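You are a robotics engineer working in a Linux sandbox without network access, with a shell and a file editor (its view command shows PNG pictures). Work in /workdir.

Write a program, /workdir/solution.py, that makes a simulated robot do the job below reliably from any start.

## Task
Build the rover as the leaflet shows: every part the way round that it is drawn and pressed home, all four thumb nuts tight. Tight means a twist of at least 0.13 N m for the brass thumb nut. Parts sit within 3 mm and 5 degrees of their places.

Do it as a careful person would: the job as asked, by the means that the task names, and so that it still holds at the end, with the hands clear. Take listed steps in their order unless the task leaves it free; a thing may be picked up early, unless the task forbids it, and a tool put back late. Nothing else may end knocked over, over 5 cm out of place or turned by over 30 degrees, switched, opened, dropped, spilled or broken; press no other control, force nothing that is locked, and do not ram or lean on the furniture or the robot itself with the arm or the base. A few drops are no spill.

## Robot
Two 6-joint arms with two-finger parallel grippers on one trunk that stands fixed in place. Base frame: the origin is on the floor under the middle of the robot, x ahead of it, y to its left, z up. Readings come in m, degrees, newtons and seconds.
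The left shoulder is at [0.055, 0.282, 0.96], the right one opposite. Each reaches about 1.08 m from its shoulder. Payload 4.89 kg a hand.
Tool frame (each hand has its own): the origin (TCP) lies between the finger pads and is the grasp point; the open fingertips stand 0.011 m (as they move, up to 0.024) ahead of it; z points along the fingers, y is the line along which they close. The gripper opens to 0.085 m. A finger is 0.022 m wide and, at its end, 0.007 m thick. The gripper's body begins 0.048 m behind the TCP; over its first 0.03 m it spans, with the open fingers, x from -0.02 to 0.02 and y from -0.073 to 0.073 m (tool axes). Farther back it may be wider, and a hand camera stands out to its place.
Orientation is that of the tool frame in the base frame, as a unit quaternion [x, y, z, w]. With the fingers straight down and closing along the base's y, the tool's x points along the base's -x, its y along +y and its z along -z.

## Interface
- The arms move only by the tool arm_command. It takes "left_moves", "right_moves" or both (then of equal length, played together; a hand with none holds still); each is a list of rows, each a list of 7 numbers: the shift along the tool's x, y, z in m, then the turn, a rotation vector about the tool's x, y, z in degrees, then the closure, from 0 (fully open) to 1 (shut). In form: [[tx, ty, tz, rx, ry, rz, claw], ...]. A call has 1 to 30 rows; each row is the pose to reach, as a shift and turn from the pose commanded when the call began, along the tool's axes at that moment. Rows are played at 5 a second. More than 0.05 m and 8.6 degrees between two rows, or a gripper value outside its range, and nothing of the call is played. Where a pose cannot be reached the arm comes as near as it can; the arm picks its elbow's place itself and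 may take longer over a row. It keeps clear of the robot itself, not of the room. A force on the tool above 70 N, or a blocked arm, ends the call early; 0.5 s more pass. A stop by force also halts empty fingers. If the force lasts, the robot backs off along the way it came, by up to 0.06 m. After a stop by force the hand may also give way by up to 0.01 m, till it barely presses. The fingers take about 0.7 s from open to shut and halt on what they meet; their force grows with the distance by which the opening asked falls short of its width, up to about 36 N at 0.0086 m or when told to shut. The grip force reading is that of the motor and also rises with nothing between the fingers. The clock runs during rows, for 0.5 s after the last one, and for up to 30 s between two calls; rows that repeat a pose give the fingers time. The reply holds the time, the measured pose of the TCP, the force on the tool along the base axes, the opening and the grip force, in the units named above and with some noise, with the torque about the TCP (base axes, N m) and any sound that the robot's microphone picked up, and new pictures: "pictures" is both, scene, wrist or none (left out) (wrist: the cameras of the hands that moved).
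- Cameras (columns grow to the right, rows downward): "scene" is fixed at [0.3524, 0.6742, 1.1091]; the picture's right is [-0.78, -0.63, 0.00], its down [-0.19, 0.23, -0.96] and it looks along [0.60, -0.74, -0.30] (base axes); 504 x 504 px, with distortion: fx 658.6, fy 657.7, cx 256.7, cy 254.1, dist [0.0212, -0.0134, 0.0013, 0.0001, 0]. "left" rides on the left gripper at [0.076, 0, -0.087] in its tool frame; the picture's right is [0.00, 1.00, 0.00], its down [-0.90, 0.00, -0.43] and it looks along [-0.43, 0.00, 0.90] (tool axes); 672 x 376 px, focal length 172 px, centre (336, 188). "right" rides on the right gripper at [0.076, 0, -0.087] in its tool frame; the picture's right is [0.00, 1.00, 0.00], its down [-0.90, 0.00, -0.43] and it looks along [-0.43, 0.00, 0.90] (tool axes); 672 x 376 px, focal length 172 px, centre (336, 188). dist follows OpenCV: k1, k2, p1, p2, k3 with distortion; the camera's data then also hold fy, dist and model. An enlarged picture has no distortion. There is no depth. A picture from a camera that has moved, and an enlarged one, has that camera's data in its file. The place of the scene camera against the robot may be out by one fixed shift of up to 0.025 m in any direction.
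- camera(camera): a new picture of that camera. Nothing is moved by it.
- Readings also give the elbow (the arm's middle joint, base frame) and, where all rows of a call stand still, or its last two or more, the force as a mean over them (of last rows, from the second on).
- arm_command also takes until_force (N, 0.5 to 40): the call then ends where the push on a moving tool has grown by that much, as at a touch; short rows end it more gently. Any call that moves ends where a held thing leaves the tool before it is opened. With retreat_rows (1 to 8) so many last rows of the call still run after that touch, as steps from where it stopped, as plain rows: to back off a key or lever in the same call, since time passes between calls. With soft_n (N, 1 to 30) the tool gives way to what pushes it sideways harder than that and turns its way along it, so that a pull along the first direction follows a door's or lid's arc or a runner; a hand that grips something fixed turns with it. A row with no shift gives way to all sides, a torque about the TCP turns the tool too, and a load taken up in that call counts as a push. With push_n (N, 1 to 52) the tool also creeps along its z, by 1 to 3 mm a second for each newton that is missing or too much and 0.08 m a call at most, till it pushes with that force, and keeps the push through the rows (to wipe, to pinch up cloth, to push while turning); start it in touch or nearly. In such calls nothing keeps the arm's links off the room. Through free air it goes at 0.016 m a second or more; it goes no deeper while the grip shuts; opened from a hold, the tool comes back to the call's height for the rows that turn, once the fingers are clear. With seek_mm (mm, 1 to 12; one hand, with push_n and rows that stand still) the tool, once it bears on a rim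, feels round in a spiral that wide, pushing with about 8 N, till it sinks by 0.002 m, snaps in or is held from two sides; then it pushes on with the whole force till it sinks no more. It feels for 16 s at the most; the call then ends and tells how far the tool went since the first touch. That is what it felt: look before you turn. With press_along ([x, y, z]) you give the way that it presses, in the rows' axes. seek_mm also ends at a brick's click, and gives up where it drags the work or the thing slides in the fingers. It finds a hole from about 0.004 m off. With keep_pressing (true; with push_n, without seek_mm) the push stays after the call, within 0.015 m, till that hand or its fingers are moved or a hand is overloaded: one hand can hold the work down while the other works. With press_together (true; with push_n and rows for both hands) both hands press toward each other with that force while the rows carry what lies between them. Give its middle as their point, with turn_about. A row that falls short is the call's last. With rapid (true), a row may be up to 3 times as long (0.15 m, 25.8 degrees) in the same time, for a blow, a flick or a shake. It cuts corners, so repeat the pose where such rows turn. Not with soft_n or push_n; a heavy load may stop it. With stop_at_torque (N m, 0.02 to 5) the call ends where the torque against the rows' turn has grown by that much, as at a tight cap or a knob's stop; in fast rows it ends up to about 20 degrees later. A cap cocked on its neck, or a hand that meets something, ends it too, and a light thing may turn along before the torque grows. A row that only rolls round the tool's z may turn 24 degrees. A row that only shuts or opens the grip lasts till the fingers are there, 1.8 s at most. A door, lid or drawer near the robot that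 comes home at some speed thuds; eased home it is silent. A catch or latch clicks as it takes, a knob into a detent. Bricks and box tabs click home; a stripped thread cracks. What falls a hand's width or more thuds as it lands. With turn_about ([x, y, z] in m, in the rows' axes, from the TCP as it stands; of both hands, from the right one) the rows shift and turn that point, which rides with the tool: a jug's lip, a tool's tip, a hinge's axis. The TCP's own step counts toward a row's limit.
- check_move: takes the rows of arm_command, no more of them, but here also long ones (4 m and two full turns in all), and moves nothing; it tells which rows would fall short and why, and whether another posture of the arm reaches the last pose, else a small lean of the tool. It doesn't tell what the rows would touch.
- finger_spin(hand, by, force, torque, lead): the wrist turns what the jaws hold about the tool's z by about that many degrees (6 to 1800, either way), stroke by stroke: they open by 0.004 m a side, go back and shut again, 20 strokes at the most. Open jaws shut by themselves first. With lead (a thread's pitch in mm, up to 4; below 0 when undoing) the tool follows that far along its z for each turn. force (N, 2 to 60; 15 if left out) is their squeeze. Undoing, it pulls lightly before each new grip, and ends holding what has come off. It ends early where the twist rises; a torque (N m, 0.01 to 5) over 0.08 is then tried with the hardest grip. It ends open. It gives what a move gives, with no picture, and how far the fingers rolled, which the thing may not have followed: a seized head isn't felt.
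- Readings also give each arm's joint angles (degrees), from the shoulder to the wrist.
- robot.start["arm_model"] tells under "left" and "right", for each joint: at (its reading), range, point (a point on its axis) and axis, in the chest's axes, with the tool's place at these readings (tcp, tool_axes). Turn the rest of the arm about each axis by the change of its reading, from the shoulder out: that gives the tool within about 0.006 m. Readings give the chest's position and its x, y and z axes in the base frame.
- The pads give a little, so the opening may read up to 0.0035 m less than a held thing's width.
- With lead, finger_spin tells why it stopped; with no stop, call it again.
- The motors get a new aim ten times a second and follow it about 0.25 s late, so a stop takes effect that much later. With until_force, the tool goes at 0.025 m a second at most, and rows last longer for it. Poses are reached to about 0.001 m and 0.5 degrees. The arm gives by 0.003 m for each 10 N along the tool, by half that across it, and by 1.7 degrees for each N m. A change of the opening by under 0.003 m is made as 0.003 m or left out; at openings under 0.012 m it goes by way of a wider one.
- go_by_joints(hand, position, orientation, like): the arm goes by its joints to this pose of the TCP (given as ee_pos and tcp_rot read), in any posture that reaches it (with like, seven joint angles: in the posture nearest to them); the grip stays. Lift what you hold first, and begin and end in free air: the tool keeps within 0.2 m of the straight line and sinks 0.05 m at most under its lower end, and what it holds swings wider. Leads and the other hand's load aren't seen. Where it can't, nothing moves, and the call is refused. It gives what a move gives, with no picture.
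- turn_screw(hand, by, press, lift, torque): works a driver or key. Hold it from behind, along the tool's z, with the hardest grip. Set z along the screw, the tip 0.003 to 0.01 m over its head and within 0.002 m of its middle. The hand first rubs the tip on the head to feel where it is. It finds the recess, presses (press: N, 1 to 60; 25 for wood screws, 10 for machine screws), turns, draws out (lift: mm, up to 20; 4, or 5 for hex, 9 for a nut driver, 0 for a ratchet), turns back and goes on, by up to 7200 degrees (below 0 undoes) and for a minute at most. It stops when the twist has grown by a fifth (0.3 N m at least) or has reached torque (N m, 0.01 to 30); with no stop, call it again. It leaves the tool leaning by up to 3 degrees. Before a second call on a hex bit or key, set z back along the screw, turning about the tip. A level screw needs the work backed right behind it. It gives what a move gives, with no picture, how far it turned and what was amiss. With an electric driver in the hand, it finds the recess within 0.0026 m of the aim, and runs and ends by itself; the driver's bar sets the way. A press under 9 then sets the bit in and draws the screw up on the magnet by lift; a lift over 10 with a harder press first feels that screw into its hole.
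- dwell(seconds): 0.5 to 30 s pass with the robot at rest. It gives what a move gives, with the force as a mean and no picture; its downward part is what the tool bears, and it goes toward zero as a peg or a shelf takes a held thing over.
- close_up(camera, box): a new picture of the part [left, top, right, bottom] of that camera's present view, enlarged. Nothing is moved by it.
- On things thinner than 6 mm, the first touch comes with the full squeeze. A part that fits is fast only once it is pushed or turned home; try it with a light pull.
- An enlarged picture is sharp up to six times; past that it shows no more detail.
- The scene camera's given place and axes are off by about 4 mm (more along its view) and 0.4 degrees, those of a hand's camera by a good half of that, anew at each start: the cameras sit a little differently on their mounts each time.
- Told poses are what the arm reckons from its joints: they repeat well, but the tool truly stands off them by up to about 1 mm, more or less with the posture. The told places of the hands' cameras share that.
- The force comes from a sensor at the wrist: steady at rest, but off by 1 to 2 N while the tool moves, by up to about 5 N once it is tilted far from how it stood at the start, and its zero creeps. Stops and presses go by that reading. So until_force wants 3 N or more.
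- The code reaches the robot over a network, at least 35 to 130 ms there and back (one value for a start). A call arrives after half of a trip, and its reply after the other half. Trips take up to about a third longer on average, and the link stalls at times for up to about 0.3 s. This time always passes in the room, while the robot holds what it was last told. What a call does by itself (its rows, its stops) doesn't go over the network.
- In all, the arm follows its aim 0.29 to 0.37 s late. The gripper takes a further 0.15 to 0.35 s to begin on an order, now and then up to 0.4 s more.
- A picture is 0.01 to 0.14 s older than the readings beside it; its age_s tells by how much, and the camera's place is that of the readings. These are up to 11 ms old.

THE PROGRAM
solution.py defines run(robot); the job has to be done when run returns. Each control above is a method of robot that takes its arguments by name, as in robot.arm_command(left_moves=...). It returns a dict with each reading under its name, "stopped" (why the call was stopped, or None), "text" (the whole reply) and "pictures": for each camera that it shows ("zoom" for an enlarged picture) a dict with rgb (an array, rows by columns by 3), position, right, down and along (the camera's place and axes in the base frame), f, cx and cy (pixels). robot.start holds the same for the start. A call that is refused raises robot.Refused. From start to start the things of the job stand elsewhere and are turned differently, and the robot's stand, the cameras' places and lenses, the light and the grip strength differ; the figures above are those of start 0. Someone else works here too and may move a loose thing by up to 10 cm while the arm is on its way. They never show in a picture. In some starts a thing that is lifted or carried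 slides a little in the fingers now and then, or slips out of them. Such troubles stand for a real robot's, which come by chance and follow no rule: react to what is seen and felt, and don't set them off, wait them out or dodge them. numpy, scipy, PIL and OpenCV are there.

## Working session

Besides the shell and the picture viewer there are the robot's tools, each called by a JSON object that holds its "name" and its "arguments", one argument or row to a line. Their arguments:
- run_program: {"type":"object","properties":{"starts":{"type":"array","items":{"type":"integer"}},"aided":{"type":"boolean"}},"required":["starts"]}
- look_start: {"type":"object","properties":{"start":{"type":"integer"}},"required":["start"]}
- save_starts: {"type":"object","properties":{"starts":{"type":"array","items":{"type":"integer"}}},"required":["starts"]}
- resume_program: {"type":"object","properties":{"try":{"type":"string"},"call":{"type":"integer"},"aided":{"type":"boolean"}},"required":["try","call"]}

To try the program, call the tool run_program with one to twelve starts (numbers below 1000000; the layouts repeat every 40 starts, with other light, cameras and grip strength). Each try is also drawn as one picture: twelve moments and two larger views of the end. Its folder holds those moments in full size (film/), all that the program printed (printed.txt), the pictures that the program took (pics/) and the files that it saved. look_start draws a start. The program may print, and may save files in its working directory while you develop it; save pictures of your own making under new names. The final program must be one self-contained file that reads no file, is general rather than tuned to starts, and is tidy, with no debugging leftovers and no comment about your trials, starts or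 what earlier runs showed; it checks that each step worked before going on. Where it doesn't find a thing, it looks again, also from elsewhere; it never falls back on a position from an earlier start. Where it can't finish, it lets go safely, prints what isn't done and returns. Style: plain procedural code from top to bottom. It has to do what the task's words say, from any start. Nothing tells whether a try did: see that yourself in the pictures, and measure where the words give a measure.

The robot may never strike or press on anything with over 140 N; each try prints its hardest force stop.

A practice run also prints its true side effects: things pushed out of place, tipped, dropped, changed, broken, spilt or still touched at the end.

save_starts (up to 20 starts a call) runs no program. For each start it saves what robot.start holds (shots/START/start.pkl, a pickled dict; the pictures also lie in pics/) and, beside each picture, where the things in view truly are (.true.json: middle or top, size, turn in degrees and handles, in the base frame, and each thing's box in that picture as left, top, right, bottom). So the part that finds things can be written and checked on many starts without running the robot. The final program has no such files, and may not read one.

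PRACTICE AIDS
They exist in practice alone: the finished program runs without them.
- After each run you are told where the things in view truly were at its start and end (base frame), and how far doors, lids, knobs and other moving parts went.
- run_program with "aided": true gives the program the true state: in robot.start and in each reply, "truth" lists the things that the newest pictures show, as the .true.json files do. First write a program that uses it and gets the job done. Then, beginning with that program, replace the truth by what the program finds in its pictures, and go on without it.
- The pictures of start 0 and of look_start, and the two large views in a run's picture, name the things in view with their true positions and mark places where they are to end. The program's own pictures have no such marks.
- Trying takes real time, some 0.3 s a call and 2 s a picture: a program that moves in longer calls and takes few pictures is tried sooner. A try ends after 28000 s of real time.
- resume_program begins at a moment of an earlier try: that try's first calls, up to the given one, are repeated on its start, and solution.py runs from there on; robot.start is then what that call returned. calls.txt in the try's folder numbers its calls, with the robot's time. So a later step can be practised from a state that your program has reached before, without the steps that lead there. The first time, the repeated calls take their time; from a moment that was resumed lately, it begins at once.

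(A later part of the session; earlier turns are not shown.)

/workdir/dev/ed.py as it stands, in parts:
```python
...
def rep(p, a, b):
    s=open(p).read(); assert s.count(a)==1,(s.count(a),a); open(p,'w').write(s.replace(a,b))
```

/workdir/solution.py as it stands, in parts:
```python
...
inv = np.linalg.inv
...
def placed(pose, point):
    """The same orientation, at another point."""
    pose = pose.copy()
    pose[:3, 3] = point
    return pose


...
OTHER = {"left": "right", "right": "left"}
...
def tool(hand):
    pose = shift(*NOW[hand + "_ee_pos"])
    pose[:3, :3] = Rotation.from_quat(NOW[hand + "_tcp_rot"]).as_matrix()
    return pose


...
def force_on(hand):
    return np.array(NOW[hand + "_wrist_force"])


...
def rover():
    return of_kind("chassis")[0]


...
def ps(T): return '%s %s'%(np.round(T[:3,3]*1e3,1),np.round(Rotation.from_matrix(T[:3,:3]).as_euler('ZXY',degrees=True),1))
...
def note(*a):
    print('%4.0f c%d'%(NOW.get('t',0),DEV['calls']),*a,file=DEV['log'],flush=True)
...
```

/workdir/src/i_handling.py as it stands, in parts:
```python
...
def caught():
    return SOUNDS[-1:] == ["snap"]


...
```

```bash
cd /workdir && cat src/d_vision.py src/e_finding.py
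```

```text
# ---------------------------------------------------------------- fitting shapes to pictures

MOUNT = np.array([[0, -0.9024, -0.4308, 0.076], [1, 0, 0, 0], [0, -0.4308, 0.9024, -0.087], [0, 0, 0, 1.0]])
CORRECTION = {hand: np.eye(4) for hand in HANDS}

# Per colour: log red/green, log blue/green, log lightness, and how much that lightness varies.
PALETTE = {
    "red": (0.8, 0.0, 4.7, 9),
    "orange": (0.47, -0.55, 4.9, 9),
    "amber": (0.42, -0.9, 4.9, 9),
    "yellow": (0.16, -0.92, 5.0, 9),
    "brass": (0.14, -0.66, 5.0, 9),
    "blue": (-0.35, 0.55, 4.6, 9),
    "teal": (-0.62, 0.07, 5.0, 9),
    "tan": (0.15, -0.16, 5.1, 0.6),
    "white": (0.0, -0.01, 5.35, 0.45),
    "steel": (0.02, -0.03, 4.9, 9),
    "black": (-0.02, 0.04, 4.0, 0.5),
    "": (0.0, 0.0, 4.9, 9),
}
COLOURS = list(PALETTE)
TINTS = np.array(list(PALETTE.values()))[:, :3]
BLACK, NOTHING = COLOURS.index("black"), COLOURS.index("")
TABLE_TINT = np.array([-0.13, 0.11])
GLARE = 5.42


def lens(picture):
    """The camera's pose for a picture."""
    return picture["camera"] @ CORRECTION[picture["hand"]]


def pixels(picture, points):
    """Where points, given in the camera's frame, fall in the picture."""
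    return points[..., :2] / np.maximum(points[..., 2:], 0.005) * picture["f"] + picture["centre"]


def inside(picture, spots, border=3):
    return ((spots > border) & (spots < np.array(picture["rgb"].shape[1::-1]) - border)).all(-1)


def sample(image, spots):
    spots = (spots - 0.5).astype(np.float32)
    return cv2.remap(image, spots[..., 0], spots[..., 1], cv2.INTER_LINEAR, borderMode=cv2.BORDER_REPLICATE)


def tint(rgb):
    logs = np.log(rgb + np.float32(12))
    return np.stack([logs[..., 0] - logs[..., 1], logs[..., 2] - logs[..., 1], np.log(rgb.mean(-1) + np.float32(12))], -1)


def likeness(tints, colour):
    """How well tints suit a colour, from 0 to 1."""
    red, blue, light, spread = PALETTE[colour]
    strength = np.hypot(red, blue)
    off = (tints[..., :2] - [red, blue]) @ turn(Z, heading([red, blue]))[:2, :2]
    if strength > 0.4:
        off[..., 1] *= strength / np.maximum(strength + off[..., 0], strength)
        off[..., 0] = np.minimum(off[..., 0], 0)
    darker = tints[..., 2] - light
    darker = np.maximum(darker, 0) if colour == "black" else np.minimum(darker, 0)
    widths = 0.06 + strength * np.array([0.25, 0.07])
    like = np.exp(-0.5 * (((off / widths) ** 2).sum(-1) + (darker / spread) ** 2))
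    return np.maximum(like, 0.8 * (tints[..., 2] > GLARE)) if colour == "brass" else like


def outline(solids, eye, step):
    """Points on the edges that show from the eye: place, direction, and colour and facing on either side."""
    ends = np.vstack([solid["corners"][solid["edges"]] for solid in solids])
    sides = np.vstack([solid["sides"] for solid in solids])
    front = np.einsum("eij,ej->ei", sides, eye - ends[:, 0]) > 0
    ends = ends[(front[:, 0] != front[:, 1]) | (front[:, 0] & np.concatenate([solid["crisp"] for solid in solids]))]
    along = ends[:, 1] - ends[:, 0]
    total = np.concatenate([[0], np.cumsum(norm(np.cross(along, unit(ends[:, 0] - eye))))])
    place = np.interp(np.arange(step / 2, total[-1], step), total, np.arange(len(total)))
    edge = np.minimum(place.astype(int), len(ends) - 1)
    points, along = ends[edge, 0] + along[edge] * (place - edge)[:, None], unit(along[edge])
    across = unit(np.cross(points - eye, along))
    rays = unit(points - eye + across * np.array([-0.12, 0, 0.12])[:, None, None] * MM)
    depth, which, facing = (v.reshape(3, len(points), -1) for v in cast(solids, eye, rays.reshape(-1, 3)))
    depth = np.minimum(depth[..., 0], 9.0)
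    colour = np.array([COLOURS.index(solid["colour"]) for solid in solids] + [NOTHING])[which[::2, :, 0]]
    flush = (colour[0] == colour[1]) & ((facing[0] * facing[2]).sum(1) > 0.6) & (abs(depth[0] - depth[2]) < MM)
    shows = (depth[1] > norm(points - eye) - 0.2 * MM) & ~flush
    return points[shows], across[shows], colour.T[shows], facing[::2].swapaxes(0, 1)[shows]


def edges_in(picture, solids, pose, spacing):
    """The unhidden outline of solids at a pose, in the camera's frame, with the step in tint expected across it."""
    camera = lens(picture)
    to_camera = inv(camera) @ pose
    distance = np.median([norm(apply(to_camera, solid["middle"])) for solid in solids])
    points, across, colour, facing = outline(solids, inv(to_camera)[:3, 3], spacing * distance / picture["f"])
    points, across = apply(to_camera, points), across @ to_camera[:3, :3].T
    spots = pixels(picture, points)
    keep = inside(picture, spots) & (points[:, 2] > 0.02)
    for blocker, where in picture["blockers"]:
        seen_from = inv(where) @ camera
        for aside in (-0.7 * MM, 0.7 * MM):
            rays = unit(points[keep] + aside * across[keep]) @ seen_from[:3, :3].T
            keep[keep] = cast(blocker, seen_from[:3, 3], rays)[0] > norm(points[keep]) + 0.3 * MM
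    points, across, spots, colour, upward = points[keep], across[keep], spots[keep], colour[keep], facing[keep] @ pose[2, :3]
    step = TINTS[colour[:, 1]] - TINTS[colour[:, 0]]
    dark = colour == BLACK
    step[:, 2] = np.where(dark[:, 0] != dark[:, 1], 1.0 * dark[:, 0] - dark[:, 1], 0)
    alike = colour[:, 0] == colour[:, 1]
    step[alike, 2] = 0.7 * np.diff(np.maximum(upward[alike], 0))[:, 0]
    along = np.cross(across, points)
    tangent = unit(pixels(picture, points + 1e-3 * along) - spots)
    return {"points": points, "spots": spots, "normals": tangent[:, ::-1] * [-1, 1], "colour": colour, "step": step}


def profiles(picture, edges, reach):
    """Across each edge point: offsets in pixels, and how well a real edge there suits the expected one."""
    offsets = np.arange(-reach - 2, reach + 2.1, 0.5)
    spots = edges["spots"][:, None] + edges["normals"][:, None] * offsets[:, None]
    along = edges["normals"][:, None, ::-1] * [1, -1]
    rgb = sum(sample(picture["rgb"], spots + k * along) for k in (-1.5, 0, 1.5)) / 3
    slope = norm(rgb[:, 6:-2] - rgb[:, 2:-6]) / 2
    tints = tint(rgb)
    step = tints[:, 8:] - tints[:, :-8]
    sure = np.clip(norm(edges["step"]) / 0.35, 0, 1)[:, None]
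    step[..., 2] *= np.where(abs(edges["step"][:, 2:]) > 0.1, 1, 0.4)
    suits = np.clip(0.25 + 1.5 * (unit(step) * unit(edges["step"])[:, None]).sum(-1), 0.05, 1)
    suits = np.maximum(suits, 0.7 * (np.maximum(tints[:, 8:, 2], tints[:, :-8, 2]) > GLARE))
    peak = np.zeros(slope.shape)
    peak[:, 1:-1] = (slope[:, 1:-1] >= slope[:, :-2]) & (slope[:, 1:-1] > slope[:, 2:])
    bend = np.minimum(np.roll(slope, 1, 1) - 2 * slope + np.roll(slope, -1, 1), -1e-6)
    exact = offsets[4:-4] + 0.25 * np.clip((np.roll(slope, 1, 1) - np.roll(slope, -1, 1)) / bend, -1, 1)
    faint = np.maximum(slope - 0.8, 0)
    return exact, peak * faint / (faint + 3) * (sure * suits + (1 - sure) * 0.6)


def nudge(twist):
    """The pose for a small shift (m) and turn (radians)."""
    return shift(*twist[:3]) @ turn(twist[3:], np.degrees(1))


def carried(pose):
    """The matrix that carries a small shift and turn from a pose's own axes into those it is given in."""
    spin = pose[:3, :3]
    return np.block([[spin, np.cross(pose[:3, 3], spin.T).T], [np.zeros((3, 3)), spin]])


def edge_term(picture, solids, pose, reach, spacing=5):
    """Edge candidates for a picture, and how each point's offset changes as the solids move before the camera."""
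    edges = edges_in(picture, solids, pose, spacing)
    points, normals = edges["points"], edges["normals"]
    if len(points) < 5:
        return None
    depth = points[:, 2:]
    pull = np.hstack([normals, -(normals * points[:, :2]).sum(1, keepdims=True) / depth]) * picture["f"] / depth
    scale = max(1.0, reach * picture["f"] / np.median(depth))
    offsets, worth = profiles(picture, edges, int(min(max(scale, 3), 40)))
    return {"slopes": np.hstack([pull, np.cross(points, pull)]), "offsets": offsets, "worth": worth, "scale": scale}


def best_step(terms, stiffness, rest):
    """Robust least squares: the unknowns that bring the edge points onto edges, held toward rest by stiffness."""
    step = np.zeros(len(rest))
    for narrow in (0.7, 0.5, 0.35, 0.25, 0.2):
        weights, pulls = stiffness.copy(), stiffness @ (rest - step)
        for term in terms:
            width = max(term["scale"] * narrow, 0.9)
            gaps = term["offsets"] - (term["slopes"] @ step)[:, None]
            worth = term["worth"] * np.exp(-0.5 * (gaps / width) ** 2)
            best = np.arange(len(gaps)), worth.argmax(1)
            weighed = term["slopes"].T * worth[best] / width**2 * 0.3
            weights += weighed @ term["slopes"]
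            pulls += weighed @ gaps[best]
        step += np.linalg.solve(weights, pulls)
    return step


def fit(solids, pose, pictures, reaches=(4, 2, 1), spread=(20, 20, 20, 30, 30, 30), axes=None):
    """The pose, near the given one, at which the solids suit the pictures; spread (mm, degrees) is along axes."""
    axes = placed(np.eye(4) if axes is None else axes, pose[:3, 3])
    stiffness = np.diag(1 / (np.array(spread) * np.repeat([MM, np.radians(1)], 3)) ** 2)
    gone = np.zeros(6)
    for reach in reaches:
        terms = []
        for picture in pictures:
            term = edge_term(picture, solids, pose, reach * MM)
            if term:
                terms.append({**term, "slopes": term["slopes"] @ carried(inv(lens(picture)) @ axes)})
        step = best_step(terms, stiffness, -gone)
        pose, gone = axes @ nudge(step) @ inv(axes) @ pose, gone + step
        axes = placed(axes, pose[:3, 3])
    return pose


# ---------------------------------------------------------------- finding things

# What to look for: per kind its key colour, middle and radius (mm) of the patch of that colour, the axes that may point up.
LOOKS = {
    "tan tray": ("tan", (0, 0, 5), 110, [Z]),
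    "white tray": ("white", (0, 0, 5), 110, [Z]),
    "chassis": ("black", (0, 0, 17), 60, [Z]),
    "deck": ("teal", (0, 0, 3), 55, [Z]),
    "wheel": ("black", (0, 0, 0), 16, [Y, -Z, unit([0, 0.6, 1])]),
    "red motor": ("yellow", (0, 12, 14), 12, [Z, X, -X, -Z]),
    "blue motor": ("yellow", (0, 12, 14), 12, [Z, X, -X, -Z]),
    "battery": ("orange", (0, 6, 10), 14, [Z, X, -X]),
    "board": ("red", (0, 0, 1), 22, [Z, -Z, unit([0.65, 0, 1]), unit([-0.65, 0, 1])]),
    "bumper": ("red", (0, 0, 5), 14, [Z, Y, -Z, unit([0, 1, 0.8])]),
    "sensor": ("blue", (0, -5, 14), 12, [-Y, unit([0, -1, -0.7]), unit([0, -1, 0.5]), Y, Z]),
    "lamp": ("amber", (0, 0, 12), 8, [Y, Z]),
    "nut": ("brass", (0, 0, 7), 9, [Z, -Z, unit([0, 0.55, 1])]),
}
ROUND = ("wheel", "spacer", "nut", "lamp")
COUNT = {kind: {"wheel": 2, "spacer": 4, "nut": 4}.get(kind, 1) for kind in SHAPES}
LEVEL = ("tan tray", "white tray", "chassis", "leaflet")
SURE = {kind: 0.1 if kind in LEVEL else {"board": 0.18, "spacer": 0.3, "nut": 0.28}.get(kind, 0.25) for kind in SHAPES}
FREE, FLAT = (20, 20, 20, 30, 30, 30), (20, 20, 0.001, 0.001, 0.001, 30)


@functools.cache
def corners_of(kind):
    points = np.vstack([solid["corners"] for solid in SHAPES[kind]])
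    return points[ConvexHull(points).vertices]


def middle_of(kind):
    return (corners_of(kind).min(0) + corners_of(kind).max(0)) / 2


def centre(thing):
    return apply(thing["pose"], middle_of(thing["kind"]))


def size_of(kind):
    return norm(corners_of(kind) - middle_of(kind)).max()


def foot(kind, pose):
    return apply(pose, corners_of(kind))[:, 2].min()


def trays_among(things):
    return [thing for thing in things if "tray" in thing["kind"]]


def beyond_rim(things, point):
    """How far a point is outside the middle line of a tray's rim; below zero within a tray."""
    return min([1.0] + [(abs(apply(inv(tray["pose"]), point)[:2]) - RIM).max() for tray in trays_among(things)])


def floor_at(things, point):
    """The height of the table, or of the floor of the tray that lies at a point."""
    return TABLE + 0.005 * (beyond_rim(things, point) < 1.7 * MM)


def along_sight(picture, point, height):
    """The point at a height that the picture shows in the same place."""
    eye = lens(picture)[:3, 3]
    return eye + (point - eye) * (height - eye[2]) / (point[2] - eye[2])


def level_grid(middle, half, cell):
    """Points of a level grid, indexed [x, y]."""
    counts = np.round(np.broadcast_to(half, 2) / cell)
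    x, y = np.meshgrid(*(np.arange(-n, n + 1) * cell for n in counts), indexing="ij")
    return middle + np.stack([x, y, 0 * x], -1)


def tints_at(picture, points):
    """The picture's tints where it shows these points, and whether it does."""
    spots = pixels(picture, apply(inv(lens(picture)), points))
    return tint(sample(picture["rgb"], spots)), inside(picture, spots)


def balance(picture):
    """Log gains for red, green and blue that give the table top its own tint."""
    tints, shown = tints_at(picture, level_grid([0.8, 0, TABLE], (0.2, 0.6), 0.005))
    tints = tints[shown & (tints[..., 2] > 4.5)][:, :2]
    bluish = tints[:, 1] - tints[:, 0]
    usual = np.median(tints[bluish > np.median(bluish)], 0)
    for _ in range(5):
        usual = np.median(tints[norm(tints - usual) < 0.05], 0)
    return 1.1 * np.insert(TABLE_TINT - usual, 1, 0).astype(np.float32)


def balanced(rgb, gains):
    """The picture with the gains applied, but less so where it is nearly white."""
    return rgb * np.exp(gains * np.clip((255 - rgb.mean(-1, keepdims=True)) / 50, 0, 1))


def patches(picture, colour, radius, area):
    """Points where the picture shows a patch of a colour of about that radius, within an area (middle, half size)."""
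    cell = max(radius / 8, MM)
    grid = level_grid(area[0], area[1], cell)
    tints, shown = tints_at(picture, grid)
    like = (likeness(tints, colour) * shown).astype(np.float32)
    blur = [cv2.GaussianBlur(like, (0, 0), k * radius / cell) for k in (0.6, 1.8)]
    stands_out = blur[0] - blur[1]
    peak = (stands_out == ndimage.maximum_filter(stands_out, int(2 * radius / cell) + 1)) & (stands_out > 0.12)
    return grid[peak]


def rings(picture, area, known, rise):
    """Scores and poses of spacers that stand so high over the floor, told by their tops: a bright ring round a dark hole."""
    grid = level_grid([*area[0][:2], TABLE + 0.0305 + rise], area[1], 0.7 * MM)
    tints, shown = tints_at(picture, grid)
    light = cv2.GaussianBlur(tints[..., 2], (0, 0), 1)
    around = [np.roll(light, (round(6.7 * np.cos(a)), round(6.7 * np.sin(a))), (0, 1)) for a in np.arange(12) * np.pi / 6]
    depth = (np.min(around, 0) - light) * shown * (np.min(around, 0) > 4.9)
    peak = (depth == ndimage.maximum_filter(depth, 9)) & (depth > 0.3)
    tops = [along_sight(picture, top, floor_at(known, top) + 0.028 + rise) for top in grid[peak]]
    return [(score, shift(*top - 0.014 * Z)) for score, top in zip(depth[peak], tops)]


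def bars(picture, area, known, rise):
    """The same for lying spacers: a bright bar with shade all round it, which shows on the white tray too."""
    grid = level_grid([*area[0][:2], TABLE + 0.009 + rise], area[1], MM)
    tints, shown = tints_at(picture, grid)
    light, depths = cv2.GaussianBlur(tints[..., 2], (0, 0), 0.5), []
    boxes = [box for a in (-1, 1) for b in (-1, 1) for box in ((15 * a, 2.5 * b, 3, 0.7), (7 * a, 8 * b, 1, 2.5))]
    for yaw in range(0, 180, 10):
        window = apply(turn(Z, -yaw), level_grid(np.zeros(3), 19, 1))[..., :2]
        bar, *rim = (cv2.erode(light, np.uint8((abs(window - box[:2]) <= box[2:]).all(-1))) for box in [(0, 0, 9, 2.5), *boxes])
        depths.append((bar - np.max(rim, 0)) * (bar > 4.9))
    depth, yaws = np.max(depths, 0) * shown * (likeness(tints, "white") > 0.3), 10 * np.argmax(depths, 0)
    peak = (depth == ndimage.maximum_filter(depth, 15)) & (depth > 0.04)
    middles = [along_sight(picture, middle, floor_at(known, middle) + 0.0065 + rise) for middle in grid[peak]]
    return [(score, shift(*middle) @ turn(Z, yaw) @ turn(Y, 90)) for score, middle, yaw in zip(depth[peak], middles, yaws[peak])]


def stereo(kind, picture, point, pictures):
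    """The point on a picture's line of sight at which all pictures show a kind's colour best."""
    colour, _, radius, _ = LOOKS[kind]
    points = np.array([along_sight(picture, point, TABLE + height) for height in np.arange(0.005, 0.09, 0.002)])
    patch = level_grid(np.zeros(3), radius * MM, radius * MM / 3).reshape(-1, 3)
    return points[sum(likeness(tints_at(other, points[:, None] + patch)[0], colour).mean(1) for other in pictures).argmax()]


def all_ways_up(kind):
    heights, around = np.linspace(-1, 1, 50), 2.4 * np.arange(50)
    ups = np.stack([np.sqrt(1 - heights**2) * np.cos(around), np.sqrt(1 - heights**2) * np.sin(around), heights], 1)
    return [turn(X, tilt)[2, :3] for tilt in range(0, 181, 15)] if kind in ROUND else ups


def match(kind, picture, point, floor=None):
    """The poses near a point whose colours suit the picture best, each with its score; on a floor, or else any way up."""
    key, ups = LOOKS[kind][1], LOOKS[kind][3] if floor else all_ways_up(kind)
    solids = SHAPES[kind]
    eye, cell, slack = lens(picture)[:3, 3], max(size_of(kind) / 13, 0.9 * MM), 5
    grid = level_grid(point, 17 * cell, cell)
    tints, shown = tints_at(picture, level_grid(point, (17 + slack) * cell, cell / 2))
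    names = sorted({solid["colour"] for solid in solids} - {"", "steel"})
    like = np.stack([np.where(shown, likeness(tints, name), 0.3) for name in names], -1).astype(np.float32)
    like = np.atleast_3d(cv2.GaussianBlur(like, (3, 3), 1))[::2, ::2]
    labels = np.array([solid["colour"] for solid in solids] + ["-"])
    found = []
    for up in ups:
        rest = swing(up, Z)
        height = point[2] - apply(rest, key)[2] * MM
        if floor:
            height = TABLE if kind in LEVEL else floor + 0.01 * (kind == "deck") - foot(kind, rest)
        scored = []
        yaws = range(-120, -50, 10) if "tray" in kind else range(0, 360, 10)
        for yaw in [0] if kind in ROUND and abs(up[2]) == 1 else yaws:
            pose = turn(Z, yaw) @ rest
            lever = apply(pose, np.array(key) * MM)
            pose = placed(pose, along_sight(picture, point, height + lever[2]) - lever)
            rays = unit(grid - eye).reshape(-1, 3) @ pose[:3, :3]
            seen = labels[cast(solids, apply(inv(pose), eye), rays)[1]].reshape(grid.shape[:2])
            masks = np.stack([seen == name for name in names], -1)
            areas = masks.sum((0, 1))
            rim = np.atleast_3d(cv2.dilate(masks.astype(np.uint8), np.ones((5, 5)))) * ~masks
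            weights = (masks / (areas + 1e-9) - 0.7 * rim / (rim.sum((0, 1)) + 1e-9)) * np.sqrt(areas) / np.sqrt(areas).sum()
            scores = cv2.matchTemplate(like, weights.astype(np.float32), cv2.TM_CCORR)
            offset = (np.array(np.unravel_index(scores.argmax(), scores.shape)) - slack) * cell
            scored.append((scores.max(), shift(*offset) @ pose))
        found.append(max(scored, key=lambda entry: entry[0]))
    return found


def agreement(solids, pose, pictures):
    """How well the pictures bear out solids at a pose: the share of their outline with a fitting edge and colours."""
    total, count, seen = 0.0, 8.0, {}
    for picture in pictures:
        edges = edges_in(picture, solids, pose, 4)
        if len(edges["spots"]) < 5:
            continue
        slack = max(1.0, 0.5 * MM * picture["f"] / np.median(edges["points"][:, 2]))
        offsets, worth = profiles(picture, edges, int(2 * slack))
        good = (worth * np.exp(-0.5 * (offsets / slack) ** 2)).max(1)
        sides = tint(sample(picture["rgb"], edges["spots"][:, None] + (slack + 2) * edges["normals"][:, None] * [[-1], [1]]))
        for index in set(edges["colour"].ravel()) - {NOTHING, COLOURS.index("steel")}:
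            here = edges["colour"] == index
            like = np.sqrt(likeness(sides, COLOURS[index]))
            good *= np.where(here, 0.4 + 0.6 * like, 1).prod(1)
            if here.sum() > 8 and (index != BLACK or len(solids) < 5):
                seen[index] = max(seen.get(index, 0), like[here].mean())
        weight = np.where(edges["colour"][:, 0] == edges["colour"][:, 1], 0.3, 1.0)
        total, count = total + good @ weight, count + weight.sum()
    return total / count * min(1.0, 0.4 + 1.5 * min(seen.values(), default=1))


def showing(pictures, point):
    """The pictures that show a point, of the one hand that sees it best."""
    shown = [p for p in pictures if inside(p, pixels(p, apply(inv(lens(p)), point)), 10)]
    views = [[p for p in shown if p["hand"] == hand] for hand in HANDS]
    return max(views, key=lambda some: sum(norm(lens(p)[:3, 3] - point) ** -3 for p in some))


def settle_on(kind, pose, pictures, known=()):
    """A thing, fitted to the pictures from a guessed pose, with a score for how well they bear it out."""
    pictures = showing(pictures, pose[:3, 3])
    wide = min(size_of(kind) / MM / 7, 12)
    pose = fit(SHAPES[kind], pose, pictures, (wide + 0.5,), FLAT)
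    pose = fit(SHAPES[kind], pose, pictures, (wide + 0.5, wide / 2 + 1, 1.5, 1), FLAT if kind in LEVEL else FREE)
    sunk = max(0.0, floor_at(known, pose[:3, 3]) - 2 * MM - foot(kind, pose)) * (kind not in LEVEL + ("deck",))
    return {"kind": kind, "pose": pose, "score": agreement(SHAPES[kind], pose, pictures) - 20 * sunk}


def relief(nut, pictures):
    """How uneven the upper face of a nut looks at least: it is plain but for the collar."""
    radii, around = np.linspace(4, 8.3, 16), np.radians(np.arange(0, 360, 12))[:, None]
    face = np.stack(np.broadcast_arrays(radii * np.cos(around), radii * np.sin(around), 11 if nut[2, 2] > 0 else 3), -1)
    light = np.array([tints_at(picture, apply(nut, face * MM))[0][..., 2] for picture in pictures])
    return np.percentile(np.ptp(light - ndimage.gaussian_filter1d(light, 3, mode="nearest"), axis=2), 80, axis=1).min()


def right_way_round(thing, pictures, known):
    """The thing, or the same turned end for end if the pictures bear that out better."""
    kind, pose = thing["kind"], thing["pose"]
    reverse = shift(0, 0, 14 * MM) @ turn(X, 180) if kind == "nut" else shift(*2 * middle_of(kind)[:2]) @ turn(Z, 180)
    other = settle_on(kind, pose @ reverse, pictures, known)
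    if kind == "nut" and abs(pose[2, 2]) > 0.7:
        note("relief %.2f" % relief(pose, pictures))  #D
        return thing if (relief(pose, pictures) > 0.1) == (pose[2, 2] < 0) else other
    return max(thing, other, key=lambda one: one["score"])


def explained(things, picture, point, colour):
    """Whether a known thing accounts for a patch of colour at a point."""
    eye = lens(picture)[:3, 3]
    for thing in things:
        solids, back = SHAPES[thing["kind"]], inv(thing["pose"])
        which = cast(solids, apply(back, eye), unit(point - eye)[None] @ back[:3, :3].T)[1][0]
        if which >= 0 and "tray" not in thing["kind"] and (thing["kind"] == "leaflet" or solids[which]["colour"] == colour):
            return True
    return False


def overlap(a, b):
    """Whether the middle of one of two things lies within the box of the other, or right over that of its like."""
    for one, other in ((a, b), (b, a)):
        point, box = apply(inv(other["pose"]) @ one["pose"], middle_of(one["kind"])), corners_of(other["kind"])
        if not {a["kind"], b["kind"]} & {"deck", *LEVEL} and (point > box.min(0)).all() and (point < box.max(0)).all():
            return True
    return a["kind"] == b["kind"] and norm((centre(a) - centre(b))[:2]) < 6 * MM


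def sightings(kind, picture, pictures, area, known, tumbled):
    """Scores and rough poses for what one of the pictures shows of a kind of thing."""
    if kind == "spacer":
        rises = (0, 0.015, 0.03, 0.05) if tumbled else (0,)
        return [guess for rise in rises for finder in (rings, bars) for guess in finder(picture, area, known, rise)]
    colour, _, radius, _ = LOOKS[kind]
    points = [point for point in patches(picture, colour, radius * MM, area) if not explained(known, picture, point, colour)]
    places = [(stereo(kind, picture, point, pictures), None) if tumbled else (point, floor_at(known, point)) for point in points]
    return [guess for place in places for guess in match(kind, picture, *place) if guess[0] > 0.2]


def guesses_for(kind, pictures, area, known, tumbled):
    """Rough poses for a kind of thing, the most promising first."""
    guesses = [guess for picture in pictures for guess in sightings(kind, picture, pictures, area, known, tumbled)]
    if COUNT[kind] > 1 or tumbled:
        reach, spread = ((5, 3), FREE) if tumbled else ((2,), FLAT)
        guesses = sorted(guesses, key=lambda guess: -guess[0])[: 60 if tumbled else None]
        guesses = [(0, fit(SHAPES[kind], pose, showing(pictures, pose[:3, 3]), reach, spread)) for _, pose in guesses]
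        guesses = [(agreement(SHAPES[kind], pose, showing(pictures, pose[:3, 3])), pose) for _, pose in guesses]
    return [pose for _, pose in sorted(guesses, key=lambda guess: -guess[0])]


def candidates(kind, pictures, area, known, wanted, tumbled=False):
    """What may be things of a kind within an area, apart from the known things; the best borne out come first."""
    tried = []
    for pose in guesses_for(kind, pictures, area, known, tumbled):
        alike = (norm((pose - old)[:3, 3]) < 0.3 * size_of(kind) and angle(pose[2, :3], old[2, :3]) < 10 for old in tried)
        if len(tried) < 6 + 5 * wanted and not any(alike):
            tried.append(pose)
    found = []
    for thing in sorted((settle_on(kind, pose, pictures, known) for pose in tried), key=lambda thing: -thing["score"]):
        if not any(overlap(thing, other) for other in known + found):
            found.append(thing)
    return found


def discover(kind, pictures, area, known, tumbled=False):
    """A list with the one thing of a kind that the pictures show best, or an empty one."""
    return [thing for thing in candidates(kind, pictures, area, known, 1, tumbled)[:1] if thing["score"] > SURE[kind]]


def find_leaflet(tray, pictures):
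    """The leaflet stands behind the tan tray and to its left."""
    guesses = [shift(*tray[:3, 3]) @ shift(x, y) @ turn(Z, yaw) for x in (0.18, 0.21) for y in (0.22, 0.26, 0.3) for yaw in (-5, 5)]
    return max((settle_on("leaflet", pose, pictures) for pose in guesses), key=lambda thing: thing["score"])


def calibrate(hand, thing, pictures):
    """Fits a level thing and the place of a hand's camera on its mount together."""
    spread = np.r_[FLAT, [2] * 3, [0.25] * 3] * np.tile(np.repeat([MM, np.radians(1)], 3), 2)
    for reach in (8, 6, 4, 3, 2, 1.5, 1):
        axes = shift(*thing["pose"][:3, 3])
        terms = []
        for picture in pictures:
            term = edge_term(picture, SHAPES[thing["kind"]], thing["pose"], reach * MM)
            if term:
                terms.append({**term, "slopes": np.hstack([term["slopes"] @ carried(inv(lens(picture)) @ axes), -term["slopes"]])})
        off = np.r_[np.zeros(6), CORRECTION[hand][:3, 3], np.radians(rotvec(CORRECTION[hand]))]
        step = best_step(terms, np.diag(1 / spread**2), -off)
        thing["pose"] = axes @ nudge(step[:6]) @ inv(axes) @ thing["pose"]
        CORRECTION[hand] = CORRECTION[hand] @ nudge(step[6:])
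```

```bash
cd /workdir && cat src/f_planning.py
```

```text
# ---------------------------------------------------------------- room to move

GROUND_CORNER, GROUND_CELLS = np.array([0.35, -0.65]), np.array([950, 1300])
MARGINS = np.array([0, 1.5, 3, 5, 8, 12], np.float32)
PARKING = {hand: placed(tool_down(0), [0.36, 0.36 * SIDE[hand], 1.1]) for hand in HANDS}
BENCH = {"middle": np.array([0.75, 0, TABLE]), "half width": 1.0, "site": np.eye(4)}  # set once the trays are found
UNREACHED = {hand: [] for hand in HANDS}  # poses that an arm has fallen short of
CHANCE = np.random.default_rng(0)


def cells(points):
    index = np.clip(np.rint((points[..., :2] - GROUND_CORNER) / MM).astype(int), 0, GROUND_CELLS - 1)
    return index[..., 0], index[..., 1]


def ground_of(things):
    """Height maps of the table with these things on it, widened by each margin and by the size of the arm's joints."""
    heights = np.full(GROUND_CELLS, TABLE, np.float32)
    for thing in things:
        for solid in moved(SHAPES[thing["kind"]], thing["pose"]):
            (x0, x1), (y0, y1) = cells(np.array([solid["corners"].min(0), solid["corners"].max(0)]))
            spots = np.mgrid[x0 : x1 + 1, y0 : y1 + 1].transpose(1, 2, 0) * MM + GROUND_CORNER
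            upward = solid["normals"][:, 2] + 1e-9
            levels = (solid["offsets"] - spots @ solid["normals"][:, :2].T) / upward
            top, bottom = levels[..., upward > 0].min(-1), levels[..., upward < 0].max(-1)
            window = heights[x0 : x1 + 1, y0 : y1 + 1]
            np.maximum(window, np.where(top >= bottom, top, 0), out=window)
    discs = [(np.hypot(*np.mgrid[-int(r) : int(r) + 1, -int(r) : int(r) + 1]) <= r).astype(np.uint8) for r in MARGINS]
    return np.stack([cv2.dilate(heights, disc) for disc in discs + [np.ones((101, 101), np.uint8)]], -1)


def clearance(ground, poses, points, upward=1.0):
    """For each pose, the least room (mm, up to the last margin) round these points; room under them counts upward times."""
    rooms = np.zeros(len(poses))
    levels, columns = ground.reshape(-1, ground.shape[-1]), np.float32(np.c_[points, np.ones(len(points))].T)
    poses = np.float32(shift(*MM / 2 - GROUND_CORNER) @ poses)[:, :3]
    for first in range(0, len(poses), 100):
        x, y, z = (poses[first : first + 100].swapaxes(0, 1).reshape(-1, 4) @ columns).reshape(3, -1)
        cell = np.int32(x / MM) * GROUND_CELLS[1] + np.int32(y / MM)
        cell[(cell < 0) | (cell >= len(levels))] = 0
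        near = np.flatnonzero(z - levels[cell, -2] < MARGINS[-1] * MM)
        over = (z[near] - levels[cell[near], :-1].T.copy()) * np.float32(upward / MM)
        room = np.full(len(z), MARGINS[-1])
        room[near] = np.minimum(over, MARGINS[:, None]).max(0)
        rooms[first : first + 100] = room.reshape(-1, len(points)).min(1)
    return rooms


@functools.cache
def gripper_points(width, gap):
    """Points on the fingertips and on the rest of the gripper, opened by a gap on either side of a width (mm)."""
    opening = min(round(width + 2 * gap), 85)
    solids = moved(gripper_shape(opening), shift(0, 0, (fingertip(width) - fingertip(opening)) * MM))
    tips = skin(solids[:4], 3 * MM)
    rest = np.vstack([skin(solids[2:-5], 7 * MM), skin(solids[-5:], 12 * MM)])
    return tips[tips[:, 2] > (fingertip(width) - 24) * MM], rest[rest[:, 2] < (fingertip(width) - 24) * MM]


def crowding(ground, tools, width, gap=2.5):
    """How cramped the gripper is at each pose; infinite where it would touch something."""
    tips, rest = gripper_points(width, gap)
    room = clearance(ground, tools, tips, 2.0)
    cost = np.where(room > 1.2, 3 / np.maximum(room, 1), np.inf)
    room = clearance(ground, tools[cost < np.inf], rest)
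    cost[cost < np.inf] += np.where(room > 3.5, 8 / np.maximum(room, 1), np.inf)
    return cost


def strain(ground, hand, tools, slack=0.0):
    """How awkward each pose is for an arm; infinite where it is out of reach or the wrist would touch something."""
    arm = posture(hand, tools)
    joints = arm["joints"]
    aside = SIDE[hand] * (joints[..., 1] - BENCH["middle"][1])
    free = joints[..., 2] - ground[(*cells(joints), -1)] > 0.065 - 0.005 * slack
    free &= (aside > -0.3 - 0.05 * slack) & (aside < BENCH["half width"] + 0.015 * slack)
    free &= norm((joints - PARKING[OTHER[hand]][:3, 3])[..., :2]) > 0.25 - 0.04 * slack
    able = (arm["stretch"] < 0.809 + 0.005 * slack) & (arm["stretch"] > 0.25)
    able &= (abs(arm["yaw"]) < 62 + 4 * slack) & (abs(arm["roll"]) < 168 + 8 * slack)
    able &= (SIDE[hand] * arm["yaw"] < 51 + 2 * slack) | (abs(arm["roll"]) < 30)  # else the gripper meets the forearm
    for pose in UNREACHED[hand]:
        able &= (abs(tools - pose)[..., :3, :] > [0.15, 0.15, 0.15, 0.05]).any((-1, -2))
    cost = (np.maximum(arm["stretch"] - 0.74, 0) / 0.06) ** 2 + np.maximum(arm["stretch"] - 0.798, 0) / 0.003
    cost += 0.5 * (arm["roll"] / 160) ** 2 + np.maximum(-aside[..., 0], 0) / 0.25
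    return np.where(able & free.all(-1), cost, np.inf)


# ---------------------------------------------------------------- choosing grasps

# The holds on the deck's sockets: closing axis, width and place along the deck (mm).
SOCKETS = [(X, 17.4, -4), (X, 17.4, 8), (X, 17.4, -18), (Y, 45.4, -6), (X, 19, 70), (Y, 13, 70), (X, 14.6, -64), (Y, 14.6, -64)]
# Per kind: the axis that the fingers close along, the width there and the middle of the hold (mm).
GRIPS = {
    "chassis": [(X, 32, (0, -12, 20)), (Y, 54, (0, -26, 20)), (X, 78.8, (0, 42, 42)), (X, 78.8, (0, -76, 42))],
    "bumper": [(Y, 15, (x, 0, 6)) for x in (0, -26, 26)] + [(Z, 18, (x, 0, 3)) for x in (0, -14, 14)],
    "battery": [(X, 26, (0, 0, 8.5)), (Z, 17, (0, 0, 8.5)), (Y, 48, (0, 0, 8.5))],
    "red motor": [(X, 19, (0, 6, 11)), (X, 19, (0, 22, 11)), (Z, 22.5, (0, 8, 11)), (Y, 66, (0, 0, 11))],
    "wheel": [(X, 56, (0, 0, 0))],
    "spacer": [(X, 12.9, (0, 0, 0)), (X, 12.9, (0, 0, 8)), (X, 12.9, (0, 0, -8))],
    "deck": [(axis, width, (0, y, z)) for axis, width, y in SOCKETS for z in (9, 11, 12, 13, 14)],
    "nut": [(X, 19.8, (0, 0, 7))],
    "board": [(X, 42.2, (0, -2, 4)), (Y, 59, (0, -0.5, 2))],
    "lamp": [(X, 17.8, (0, 0, 6)), (Z, 26.8, (0, 0, 7.2))],
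    "sensor": [(X, 44.8, (0, -3, 14)), (Y, 13.5, (0, 1.5, 14)), (Z, 31, (0, -2, 8.5))],
}
GRIPS["blue motor"] = GRIPS["red motor"]
# Per kind: the axes that may point up while it is put down to be taken anew.
RESTS = {"bumper": [Y, X, -X], "spacer": [Z, Y], "nut": [Z, Y, -Z], "lamp": [Y], "wheel": [Y, -Z], "sensor": [-Y, Y]}
RESTS.update({kind: [Z, X, -X] for kind in ("battery", "red motor", "blue motor")})
REGRASP = 6.0  # the cost of putting a part down to take it anew
ELBOW_ROOM = 0.022  # what is kept free round the rover (m)


def twins(kind, pose):
    """The poses at which a part looks and fits the same as at this one, beginning with its x axis level."""
    if kind not in ROUND:
        return [pose, pose @ turn(Z, 180)] if kind == "bumper" else [pose]
    pose = pose @ turn(Z, heading(pose[2, :2]) + 90) if abs(pose[2, 2]) < 0.999 else pose
    ends = [pose, pose @ turn(X, 180)] if kind == "spacer" else [pose]
    return [end @ turn(Z, spun) for end in ends for spun in range(0, 360, 15)]


@functools.cache
def grasps_for(kind):
    """Ways to hold a part: tool poses in its frame, widths (mm) and how poor each hold is."""
    surface = skin(SHAPES[kind], (0.7 if kind == "nut" else 1.5) * MM)
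    asides = {"spacer": (0,), "nut": (-7, -4, 0, 4, 7)}.get(kind, (-6, 0, 6))
    depths = (0, 1.4, 3, 4.5) if kind == "nut" else (1.5, 3, 4.5, 7, 10)
    poses, widths, costs = [], [], []
    for axis, width, middle in GRIPS[kind]:
        second_best = 2.0 * (kind != "bumper" and width != GRIPS[kind][0][1])
        tip, base = fingertip(width), shift(*np.array(middle) * MM) @ swing(Y, axis)
        points = apply(inv(base), surface) / MM
        points = points[norm(points) < 70]
        beyond = abs(points[:, 1]) - width / 2
        faces = [(abs(beyond) < 0.8) & (side * points[:, 1] > 0) & (norm(points[:, ::2]) < 11) for side in (-1, 1)]
        for tilt, aside, depth in itertools.product(range(0, 360, 15), asides, depths):
            local = turn(Y, tilt) @ shift(aside * MM, 0, (depth - tip) * MM)
            x, _, z = abs(apply(inv(local), points * MM).T[0]) / MM, *apply(inv(local), points * MM).T[1:] / MM
            fingers = (x < 12) & ((beyond < 11) & (z < tip + 1.2 - np.maximum(x - 10, 0)) | (beyond < 17) & (z < tip - 5))
            links = (x < 19) & (beyond < 37) & (z < tip - 37)
            touched = (beyond > 0.8) & (fingers | links) | (x < 40) & (z < -44)
            cover = min(((x < 10.5) & (z < tip - 0.5))[face].mean() for face in faces)
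            if cover > 0.35 and not touched.any():
                poses += [base @ local, base @ local @ turn(Z, 180)]
                widths += [width] * 2
                costs += [second_best + 3 * (1 - cover) ** 2 + abs(aside) / 15 + norm(np.array(middle) - middle_of(kind) / MM) / 40] * 2
    return np.array(poses), np.array(widths), np.array(costs)


def hold_costs(kind, poses, ground, leaning):
    """The cost of each grasp with each hand for a part at each pose; leaning is the tool's tilt that costs one."""
    grasps, widths, _ = grasps_for(kind)
    tools = np.array(poses)[:, None] @ grasps
    tilt = angle(tools[..., :3, 2], -Z)
    costs = np.full((2, *tilt.shape), np.inf)
    fair = (tilt < 61) & (abs(tools[..., 2, 1]) < 0.75)
    for index, hand in enumerate(HANDS):
        raised = strain(ground, hand, shift(0, 0, 0.04) @ tools[fair], 0.8) < np.inf
        costs[index][fair] = np.where(raised, strain(ground, hand, tools[fair]), np.inf)
    for width in set(widths):
        these = (costs.min(0) < np.inf) & (widths == width)
        costs[:, these] += crowding(ground, tools[these], width)
    return (costs + (tilt / leaning) ** 2 + 3 * abs(tools[..., 2, 1])).transpose(1, 0, 2)


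def off_site(points):
    """How far points, given in the chassis' frame, are from the ground that the rover and the fitting of its wheels take up."""
    body, wheels = abs(points[..., :2]) - [0.054, 0.088], abs(points[..., :2] + [0, 0.006]) - [0.09, 0.028]
    return np.minimum(norm(np.maximum(body, 0)), norm(np.maximum(wheels, 0)))


def exposure(ground, points):
    """How easily a part would roll off the table's front edge from these points, from 0 to 1; a tray's rim holds it back."""
    near_edge = np.clip((BENCH["middle"][0] - 0.02 - points[:, 0]) / 0.11, 0, 1)
    return np.where(ground[(*cells(points), 0)] > TABLE + 0.004, 0.25 * near_edge, 0.2 + 0.8 * near_edge)


def way_stations(kind, things, ground, spins, origin):
    """Poses with these orientations at which a part can be put down on free and level places, to be taken anew."""
    grid = level_grid(BENCH["middle"], (0.13, 0.46), 0.01).reshape(-1, 3)
    bumpy = cv2.Laplacian(ground[..., 0], cv2.CV_32F) != 0
    low, tall = (cv2.distanceTransform(np.uint8(~taken), cv2.DIST_L2, 3)[cells(grid)] * MM for taken in (bumpy, ground[..., 0] > 0.765))
    room = np.minimum(low - size_of(kind), 0.025) + 0.3 * np.minimum(tall, 0.12) - 0.1 * np.maximum(grid[:, 0] - 0.7, 0)
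    room -= 0.03 * exposure(ground, grid)
    room[(low < min(size_of(kind) + 0.005, 0.05)) | (ground[(*cells(grid), 0)] > TABLE + 0.006)] = -np.inf
    room[off_site(apply(inv(BENCH["site"]), grid)) < size_of(kind) + ELBOW_ROOM] = -np.inf
    poses = []
    for side in (origin[1] - BENCH["middle"][1], -0.2, 0.2, 0, -0.4, 0.4):
        spot = grid[np.argmax(room - 0.25 * abs(grid[:, 1] - BENCH["middle"][1] - side))]
        if room.max() > -np.inf:
            for spin, yaw in itertools.product(spins, range(0, 360, 30)):
                rest = placed(turn(Z, yaw) @ spin, 0)
                middle = apply(rest, middle_of(kind))
                poses.append(shift(*spot[:2] - middle[:2], floor_at(things, spot) - foot(kind, rest)) @ rest)
        room[norm(grid - spot) < 0.08] = -np.inf
    return poses


def resting_places(thing, others, ground):
    """Where a thing can be put down, and what it costs to carry it there."""
    spins = [swing(up, Z) for up in RESTS.get(thing["kind"], [Z])]
    poses = np.reshape(way_stations(thing["kind"], others, ground, spins, centre(thing)), (-1, 4, 4))
    return list(poses), 3 * exposure(ground, poses[:, :3, 3]) + 6 * norm(poses[:, :3, 3] - centre(thing))


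def next_move(thing, goals, things, dearness=0.0, variety=0.0):
    """The first pick and place on the easiest way to take a thing to one of the goals; variety shuffles the grasps."""
    kind = thing["kind"]
    others = [other for other in things if other is not thing]
    ground = ground_of(others)
    grasps, widths, poor = grasps_for(kind)
    poor = poor + variety * CHANCE.random(len(poor))
    starts = twins(kind, thing["pose"])
    sunk = max(0.0, floor_at(others, centre(thing)) - foot(kind, thing["pose"])) * (kind in ROUND)
    taking = hold_costs(kind, shift(0, 0, min(sunk, 1.5 * MM)) @ starts, ground, 45) + poor
    leaving = hold_costs(kind, goals, ground, 30) + np.reshape(dearness, (-1, 1, 1))
    if kind == "nut":
        leaving[:, :, (norm(grasps[:, :2, 3]) > 0.1 * MM) | (grasps[:, 2, 2] > -0.999)] = np.inf
    targets = list(goals)
    if (taking.min(0) + leaving.min(0)).min() > 2 * REGRASP and kind != "chassis":
        stations, carrying = resting_places(thing, others, ground)
        holding = hold_costs(kind, stations, ground, 45) if stations else leaving[:0]
        direct = leaving
        for _ in range(3):
            onward = (holding + poor + leaving.min(0)).min((1, 2))
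            leaving = np.vstack([direct, holding + (onward + carrying)[:, None, None] + REGRASP])
        targets += stations
    total = taking.min(0) + leaving.min(0)
    hand, grasp = np.unravel_index(total.argmin(), total.shape)
    if total[hand, grasp] == np.inf:
        return None
    target = leaving[:, hand, grasp].argmin()
    return {
        "hand": HANDS[hand],
        "from": starts[taking[:, hand, grasp].argmin()],
        "to": targets[target],
        "goal": target if target < len(goals) else None,
        "grasp": grasps[grasp],
        "width": widths[grasp],
        "slack": 3.5,
        "cost": total[hand, grasp],
    }


def rough_move(thing, things, variety):
    """A way to take hold of an awkwardly lying part across whatever comes between the fingers, if there is one."""
    ground = ground_of([other for other in things if other is not thing])
    surface, middle = (apply(thing["pose"], points) for points in (skin(SHAPES[thing["kind"]], MM), middle_of(thing["kind"])))
    moves = []
    for hand, yaw, lean in itertools.product(HANDS, range(0, 360, 10), (0, 12, 24, 36)):
        base = placed(tool_down(yaw, lean, heading(middle - [0.06, 0.42 * SIDE[hand], 0])), middle)
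        x, y, z = apply(inv(base), surface).T / MM
        for aside, depth in itertools.product((-27, -18, -9, 0, 9, 18, 27), (-4, -2, 0, 2, 4, 6)):
            between = abs(x - aside) < 12
            held = y[(abs(x - aside) < 8) & (z < depth - 1)]
            if len(held) < 60 or np.ptp(y[between]) > min(np.ptp(held) + 2.5, 70) or z.min() < depth - 36:
                continue
            width = round(np.ptp(y[between]))
            pose = base @ shift(*np.array([aside, y[between].min() + width / 2, depth - fingertip(width)]) * MM)
            cost = strain(ground, hand, np.array([pose, shift(0, 0, 0.04) @ pose])).max() + crowding(ground, pose[None], width)[0]
            cost += width / 8 + abs(aside) / 15 + lean / 30 - depth / 4 + variety * CHANCE.random()
            moves.append({"hand": hand, "from": thing["pose"], "grasp": inv(thing["pose"]) @ pose, "width": width, "slack": width - 4, "cost": cost})
    return min((move for move in moves if move["cost"] < np.inf), key=lambda move: move["cost"], default=None)


# ---------------------------------------------------------------- the rover, as the leaflet has it


def seat(x, y, z, spin=np.eye(4)):
    return shift(x * MM, y * MM, z * MM) @ spin


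# Per step: the kind of part, its seats in the chassis' frame, and how deep (mm) it goes into them.
STEPS = [
    ("battery", [seat(0, -26, 17)], 6),
    ("bumper", [seat(0, 76, 24)], 6),
    ("red motor", [seat(41, -26, 17)], 6),
    ("blue motor", [seat(-41, -26, 17)], 6),
    ("wheel", [seat(side * 66, -6, 28.4, turn(Y, side * 90)) for side in (-1, 1)], 11),
    ("spacer", [seat(x, y, 31) for x, y in POSTS], 36),
    ("deck", [seat(0, -8, 45)], 8),
    ("nut", [seat(x, y, 48) for x, y in POSTS], 5),
    ("board", [seat(0, -14, 59)], 10),
    ("sensor", [seat(0, 62, 56)], 7),
    ("lamp", [seat(0, -72, 55)], 6),
]


def in_the_way(thing, sites):
    """For each site, whether a thing would have to be moved before the rover is built there."""
    near = off_site(apply(inv(sites) @ thing["pose"], corners_of(thing["kind"]))).min(-1) < ELBOW_ROOM
    return near & (thing["kind"] not in (*LEVEL, "deck", "wheel"))


def building_sites(chassis, things, bother):
    """Poses for the chassis that are in easy reach, with their costs; bother is the cost of each part in the way."""
    ground = ground_of([thing for thing in things if thing["kind"] in (*LEVEL, "deck", "wheel") and thing is not chassis])
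    middle = BENCH["middle"]
    poses = [shift(*spot) @ turn(Z, yaw) for spot in level_grid(middle, (0.12, 0.08), 0.01).reshape(-1, 3) for yaw in range(-180, 1, 15)]
    poses = np.array([chassis["pose"]] + poses)
    footprint = level_grid([0, 0, 0.008], (0.054, 0.088), 0.006).reshape(-1, 3)
    footprint = np.vstack([footprint, level_grid([0, -0.006, 0.004], (0.096, 0.03), 0.006).reshape(-1, 3)])
    room = clearance(ground, poses, footprint, 20.0)
    costs = np.where(room > 1, 12 / np.maximum(room, 1), np.inf) + bother * sum(in_the_way(thing, poses) for thing in things)
    costs += np.maximum(middle[0] - 0.158 - apply(poses, footprint)[..., 0].min(1), 0) / 0.007
    costs += np.maximum(poses[:, 0, 3] - middle[0] + 0.02, 0) / 0.05
    for x, y in POSTS + [(0, 76)]:
        tools = tool_down(0) + np.zeros((len(poses), 1, 1))
        tools[:, :3, 3] = apply(poses, np.array([x, y, 100]) * MM)
        left, right = (np.minimum(strain(ground, hand, tools), 3) for hand in HANDS)
        costs += 0.1 * left + 0.3 * right + np.where(tools[:, 1, 3] > poses[:, 1, 3], left, right) ** 2 / 3
    costs += np.maximum(-poses[:, 0, 1], 0) * 10
    costs[1:] += 1
    best = np.argsort(costs)[:60]
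    return list(poses[best]), costs[best]
```

```bash
cd /workdir && python - <<'EOF'
import sys; sys.path.insert(0,'dev')
from ed import rep
rep('src/i_handling.py','''    for _ in range(3):
        note("pushed", ps(placed(tool(hand) @ inv(rover()["pose"] @ pose), (tool(hand) - rover()["pose"] @ pose)[:3, 3])), force_on(hand) - unloaded, force_on(OTHER[hand]))  #D
        if not caught() and kind != "battery":
''','''    for _ in range(0 if kind == "battery" else 3):  # the battery has no catch
        note("pushed", ps(placed(tool(hand) @ inv(rover()["pose"] @ pose), (tool(hand) - rover()["pose"] @ pose)[:3, 3])), force_on(hand) - unloaded, force_on(OTHER[hand]))  #D
        if not caught():
''')
EOF
python dev/build.py final && wc -l solution.py && python - <<'EOF'
import ast,sys,builtins
src=open('/workdir/solution.py').read()
t=ast.parse(src)
top=set()
for n in t.body:
    if isinstance(n,(ast.FunctionDef,ast.ClassDef)): top.add(n.name)
    elif isinstance(n,ast.Assign):
        for x in n.targets:
            for y in ast.walk(x):
                if isinstance(y,ast.Name): top.add(y.id)
    elif isinstance(n,(ast.Import,ast.ImportFrom)):
        for a in n.names: top.add((a.asname or a.name).split('.')[0])
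loads={}
for n in ast.walk(t):
    if isinstance(n,ast.Name) and isinstance(n.ctx,ast.Load): loads[n.id]=loads.get(n.id,0)+1
print('unused top:',[x for x in top if x not in loads])
for f in t.body:
    if isinstance(f,ast.FunctionDef):
        st={y.id for y in ast.walk(f) if isinstance(y,ast.Name) and isinstance(y.ctx,ast.Store)}|{a.arg for y in ast.walk(f) if isinstance(y,ast.arguments) for a in y.args+y.kwonlyargs+([y.vararg] if y.vararg else [])+([y.kwarg] if y.kwarg else [])}|{y.name for y in ast.walk(f) if isinstance(y,(ast.FunctionDef,ast.ExceptHandler)) and y is not f and y.name}
        ld={y.id for y in ast.walk(f) if isinstance(y,ast.Name) and isinstance(y.ctx,ast.Load)}
        un=[x for x in st if x not in ld and x!='_']
        nd=[x for x in ld if x not in st and x not in top and not hasattr(builtins,x)]
        if un or nd: print(f.name,'unused',un,'undefined',nd)
print(max(len(l) for l in src.splitlines()), sum(len(l)>135 for l in src.splitlines()))
EOF
grep -n "note(\|keep(\|mark(\|#D\|truth\|open(" solution.py
```

```text
2163 solution.py
unused top: ['run']
get_bearings unused ['failures'] undefined []
149 4
```

```bash
cd /workdir && awk 'length>132 {print FILENAME": "FNR": "length": "$0}' solution.py
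```

```text
solution.py: 1033: 136:                 costs += [second_best + 3 * (1 - cover) ** 2 + abs(aside) / 15 + norm(np.array(middle) - middle_of(kind) / MM) / 40] * 2
solution.py: 1069: 136:     low, tall = (cv2.distanceTransform(np.uint8(~taken), cv2.DIST_L2, 3)[cells(grid)] * MM for taken in (bumpy, ground[..., 0] > 0.765))
solution.py: 1149: 149:             moves.append({"hand": hand, "from": thing["pose"], "grasp": inv(thing["pose"]) @ pose, "width": width, "slack": width - 4, "cost": cost})
solution.py: 1186: 137:     poses = [shift(*spot) @ turn(Z, yaw) for spot in level_grid(middle, (0.12, 0.08), 0.01).reshape(-1, 3) for yaw in range(-180, 1, 15)]
solution.py: 1525: 133:         spots = {hand: np.array([middle[0] + offset, middle[1] + y + SIDE[hand] * (0.25 + abs(offset) / 2), 1.07]) for hand in HANDS}
```

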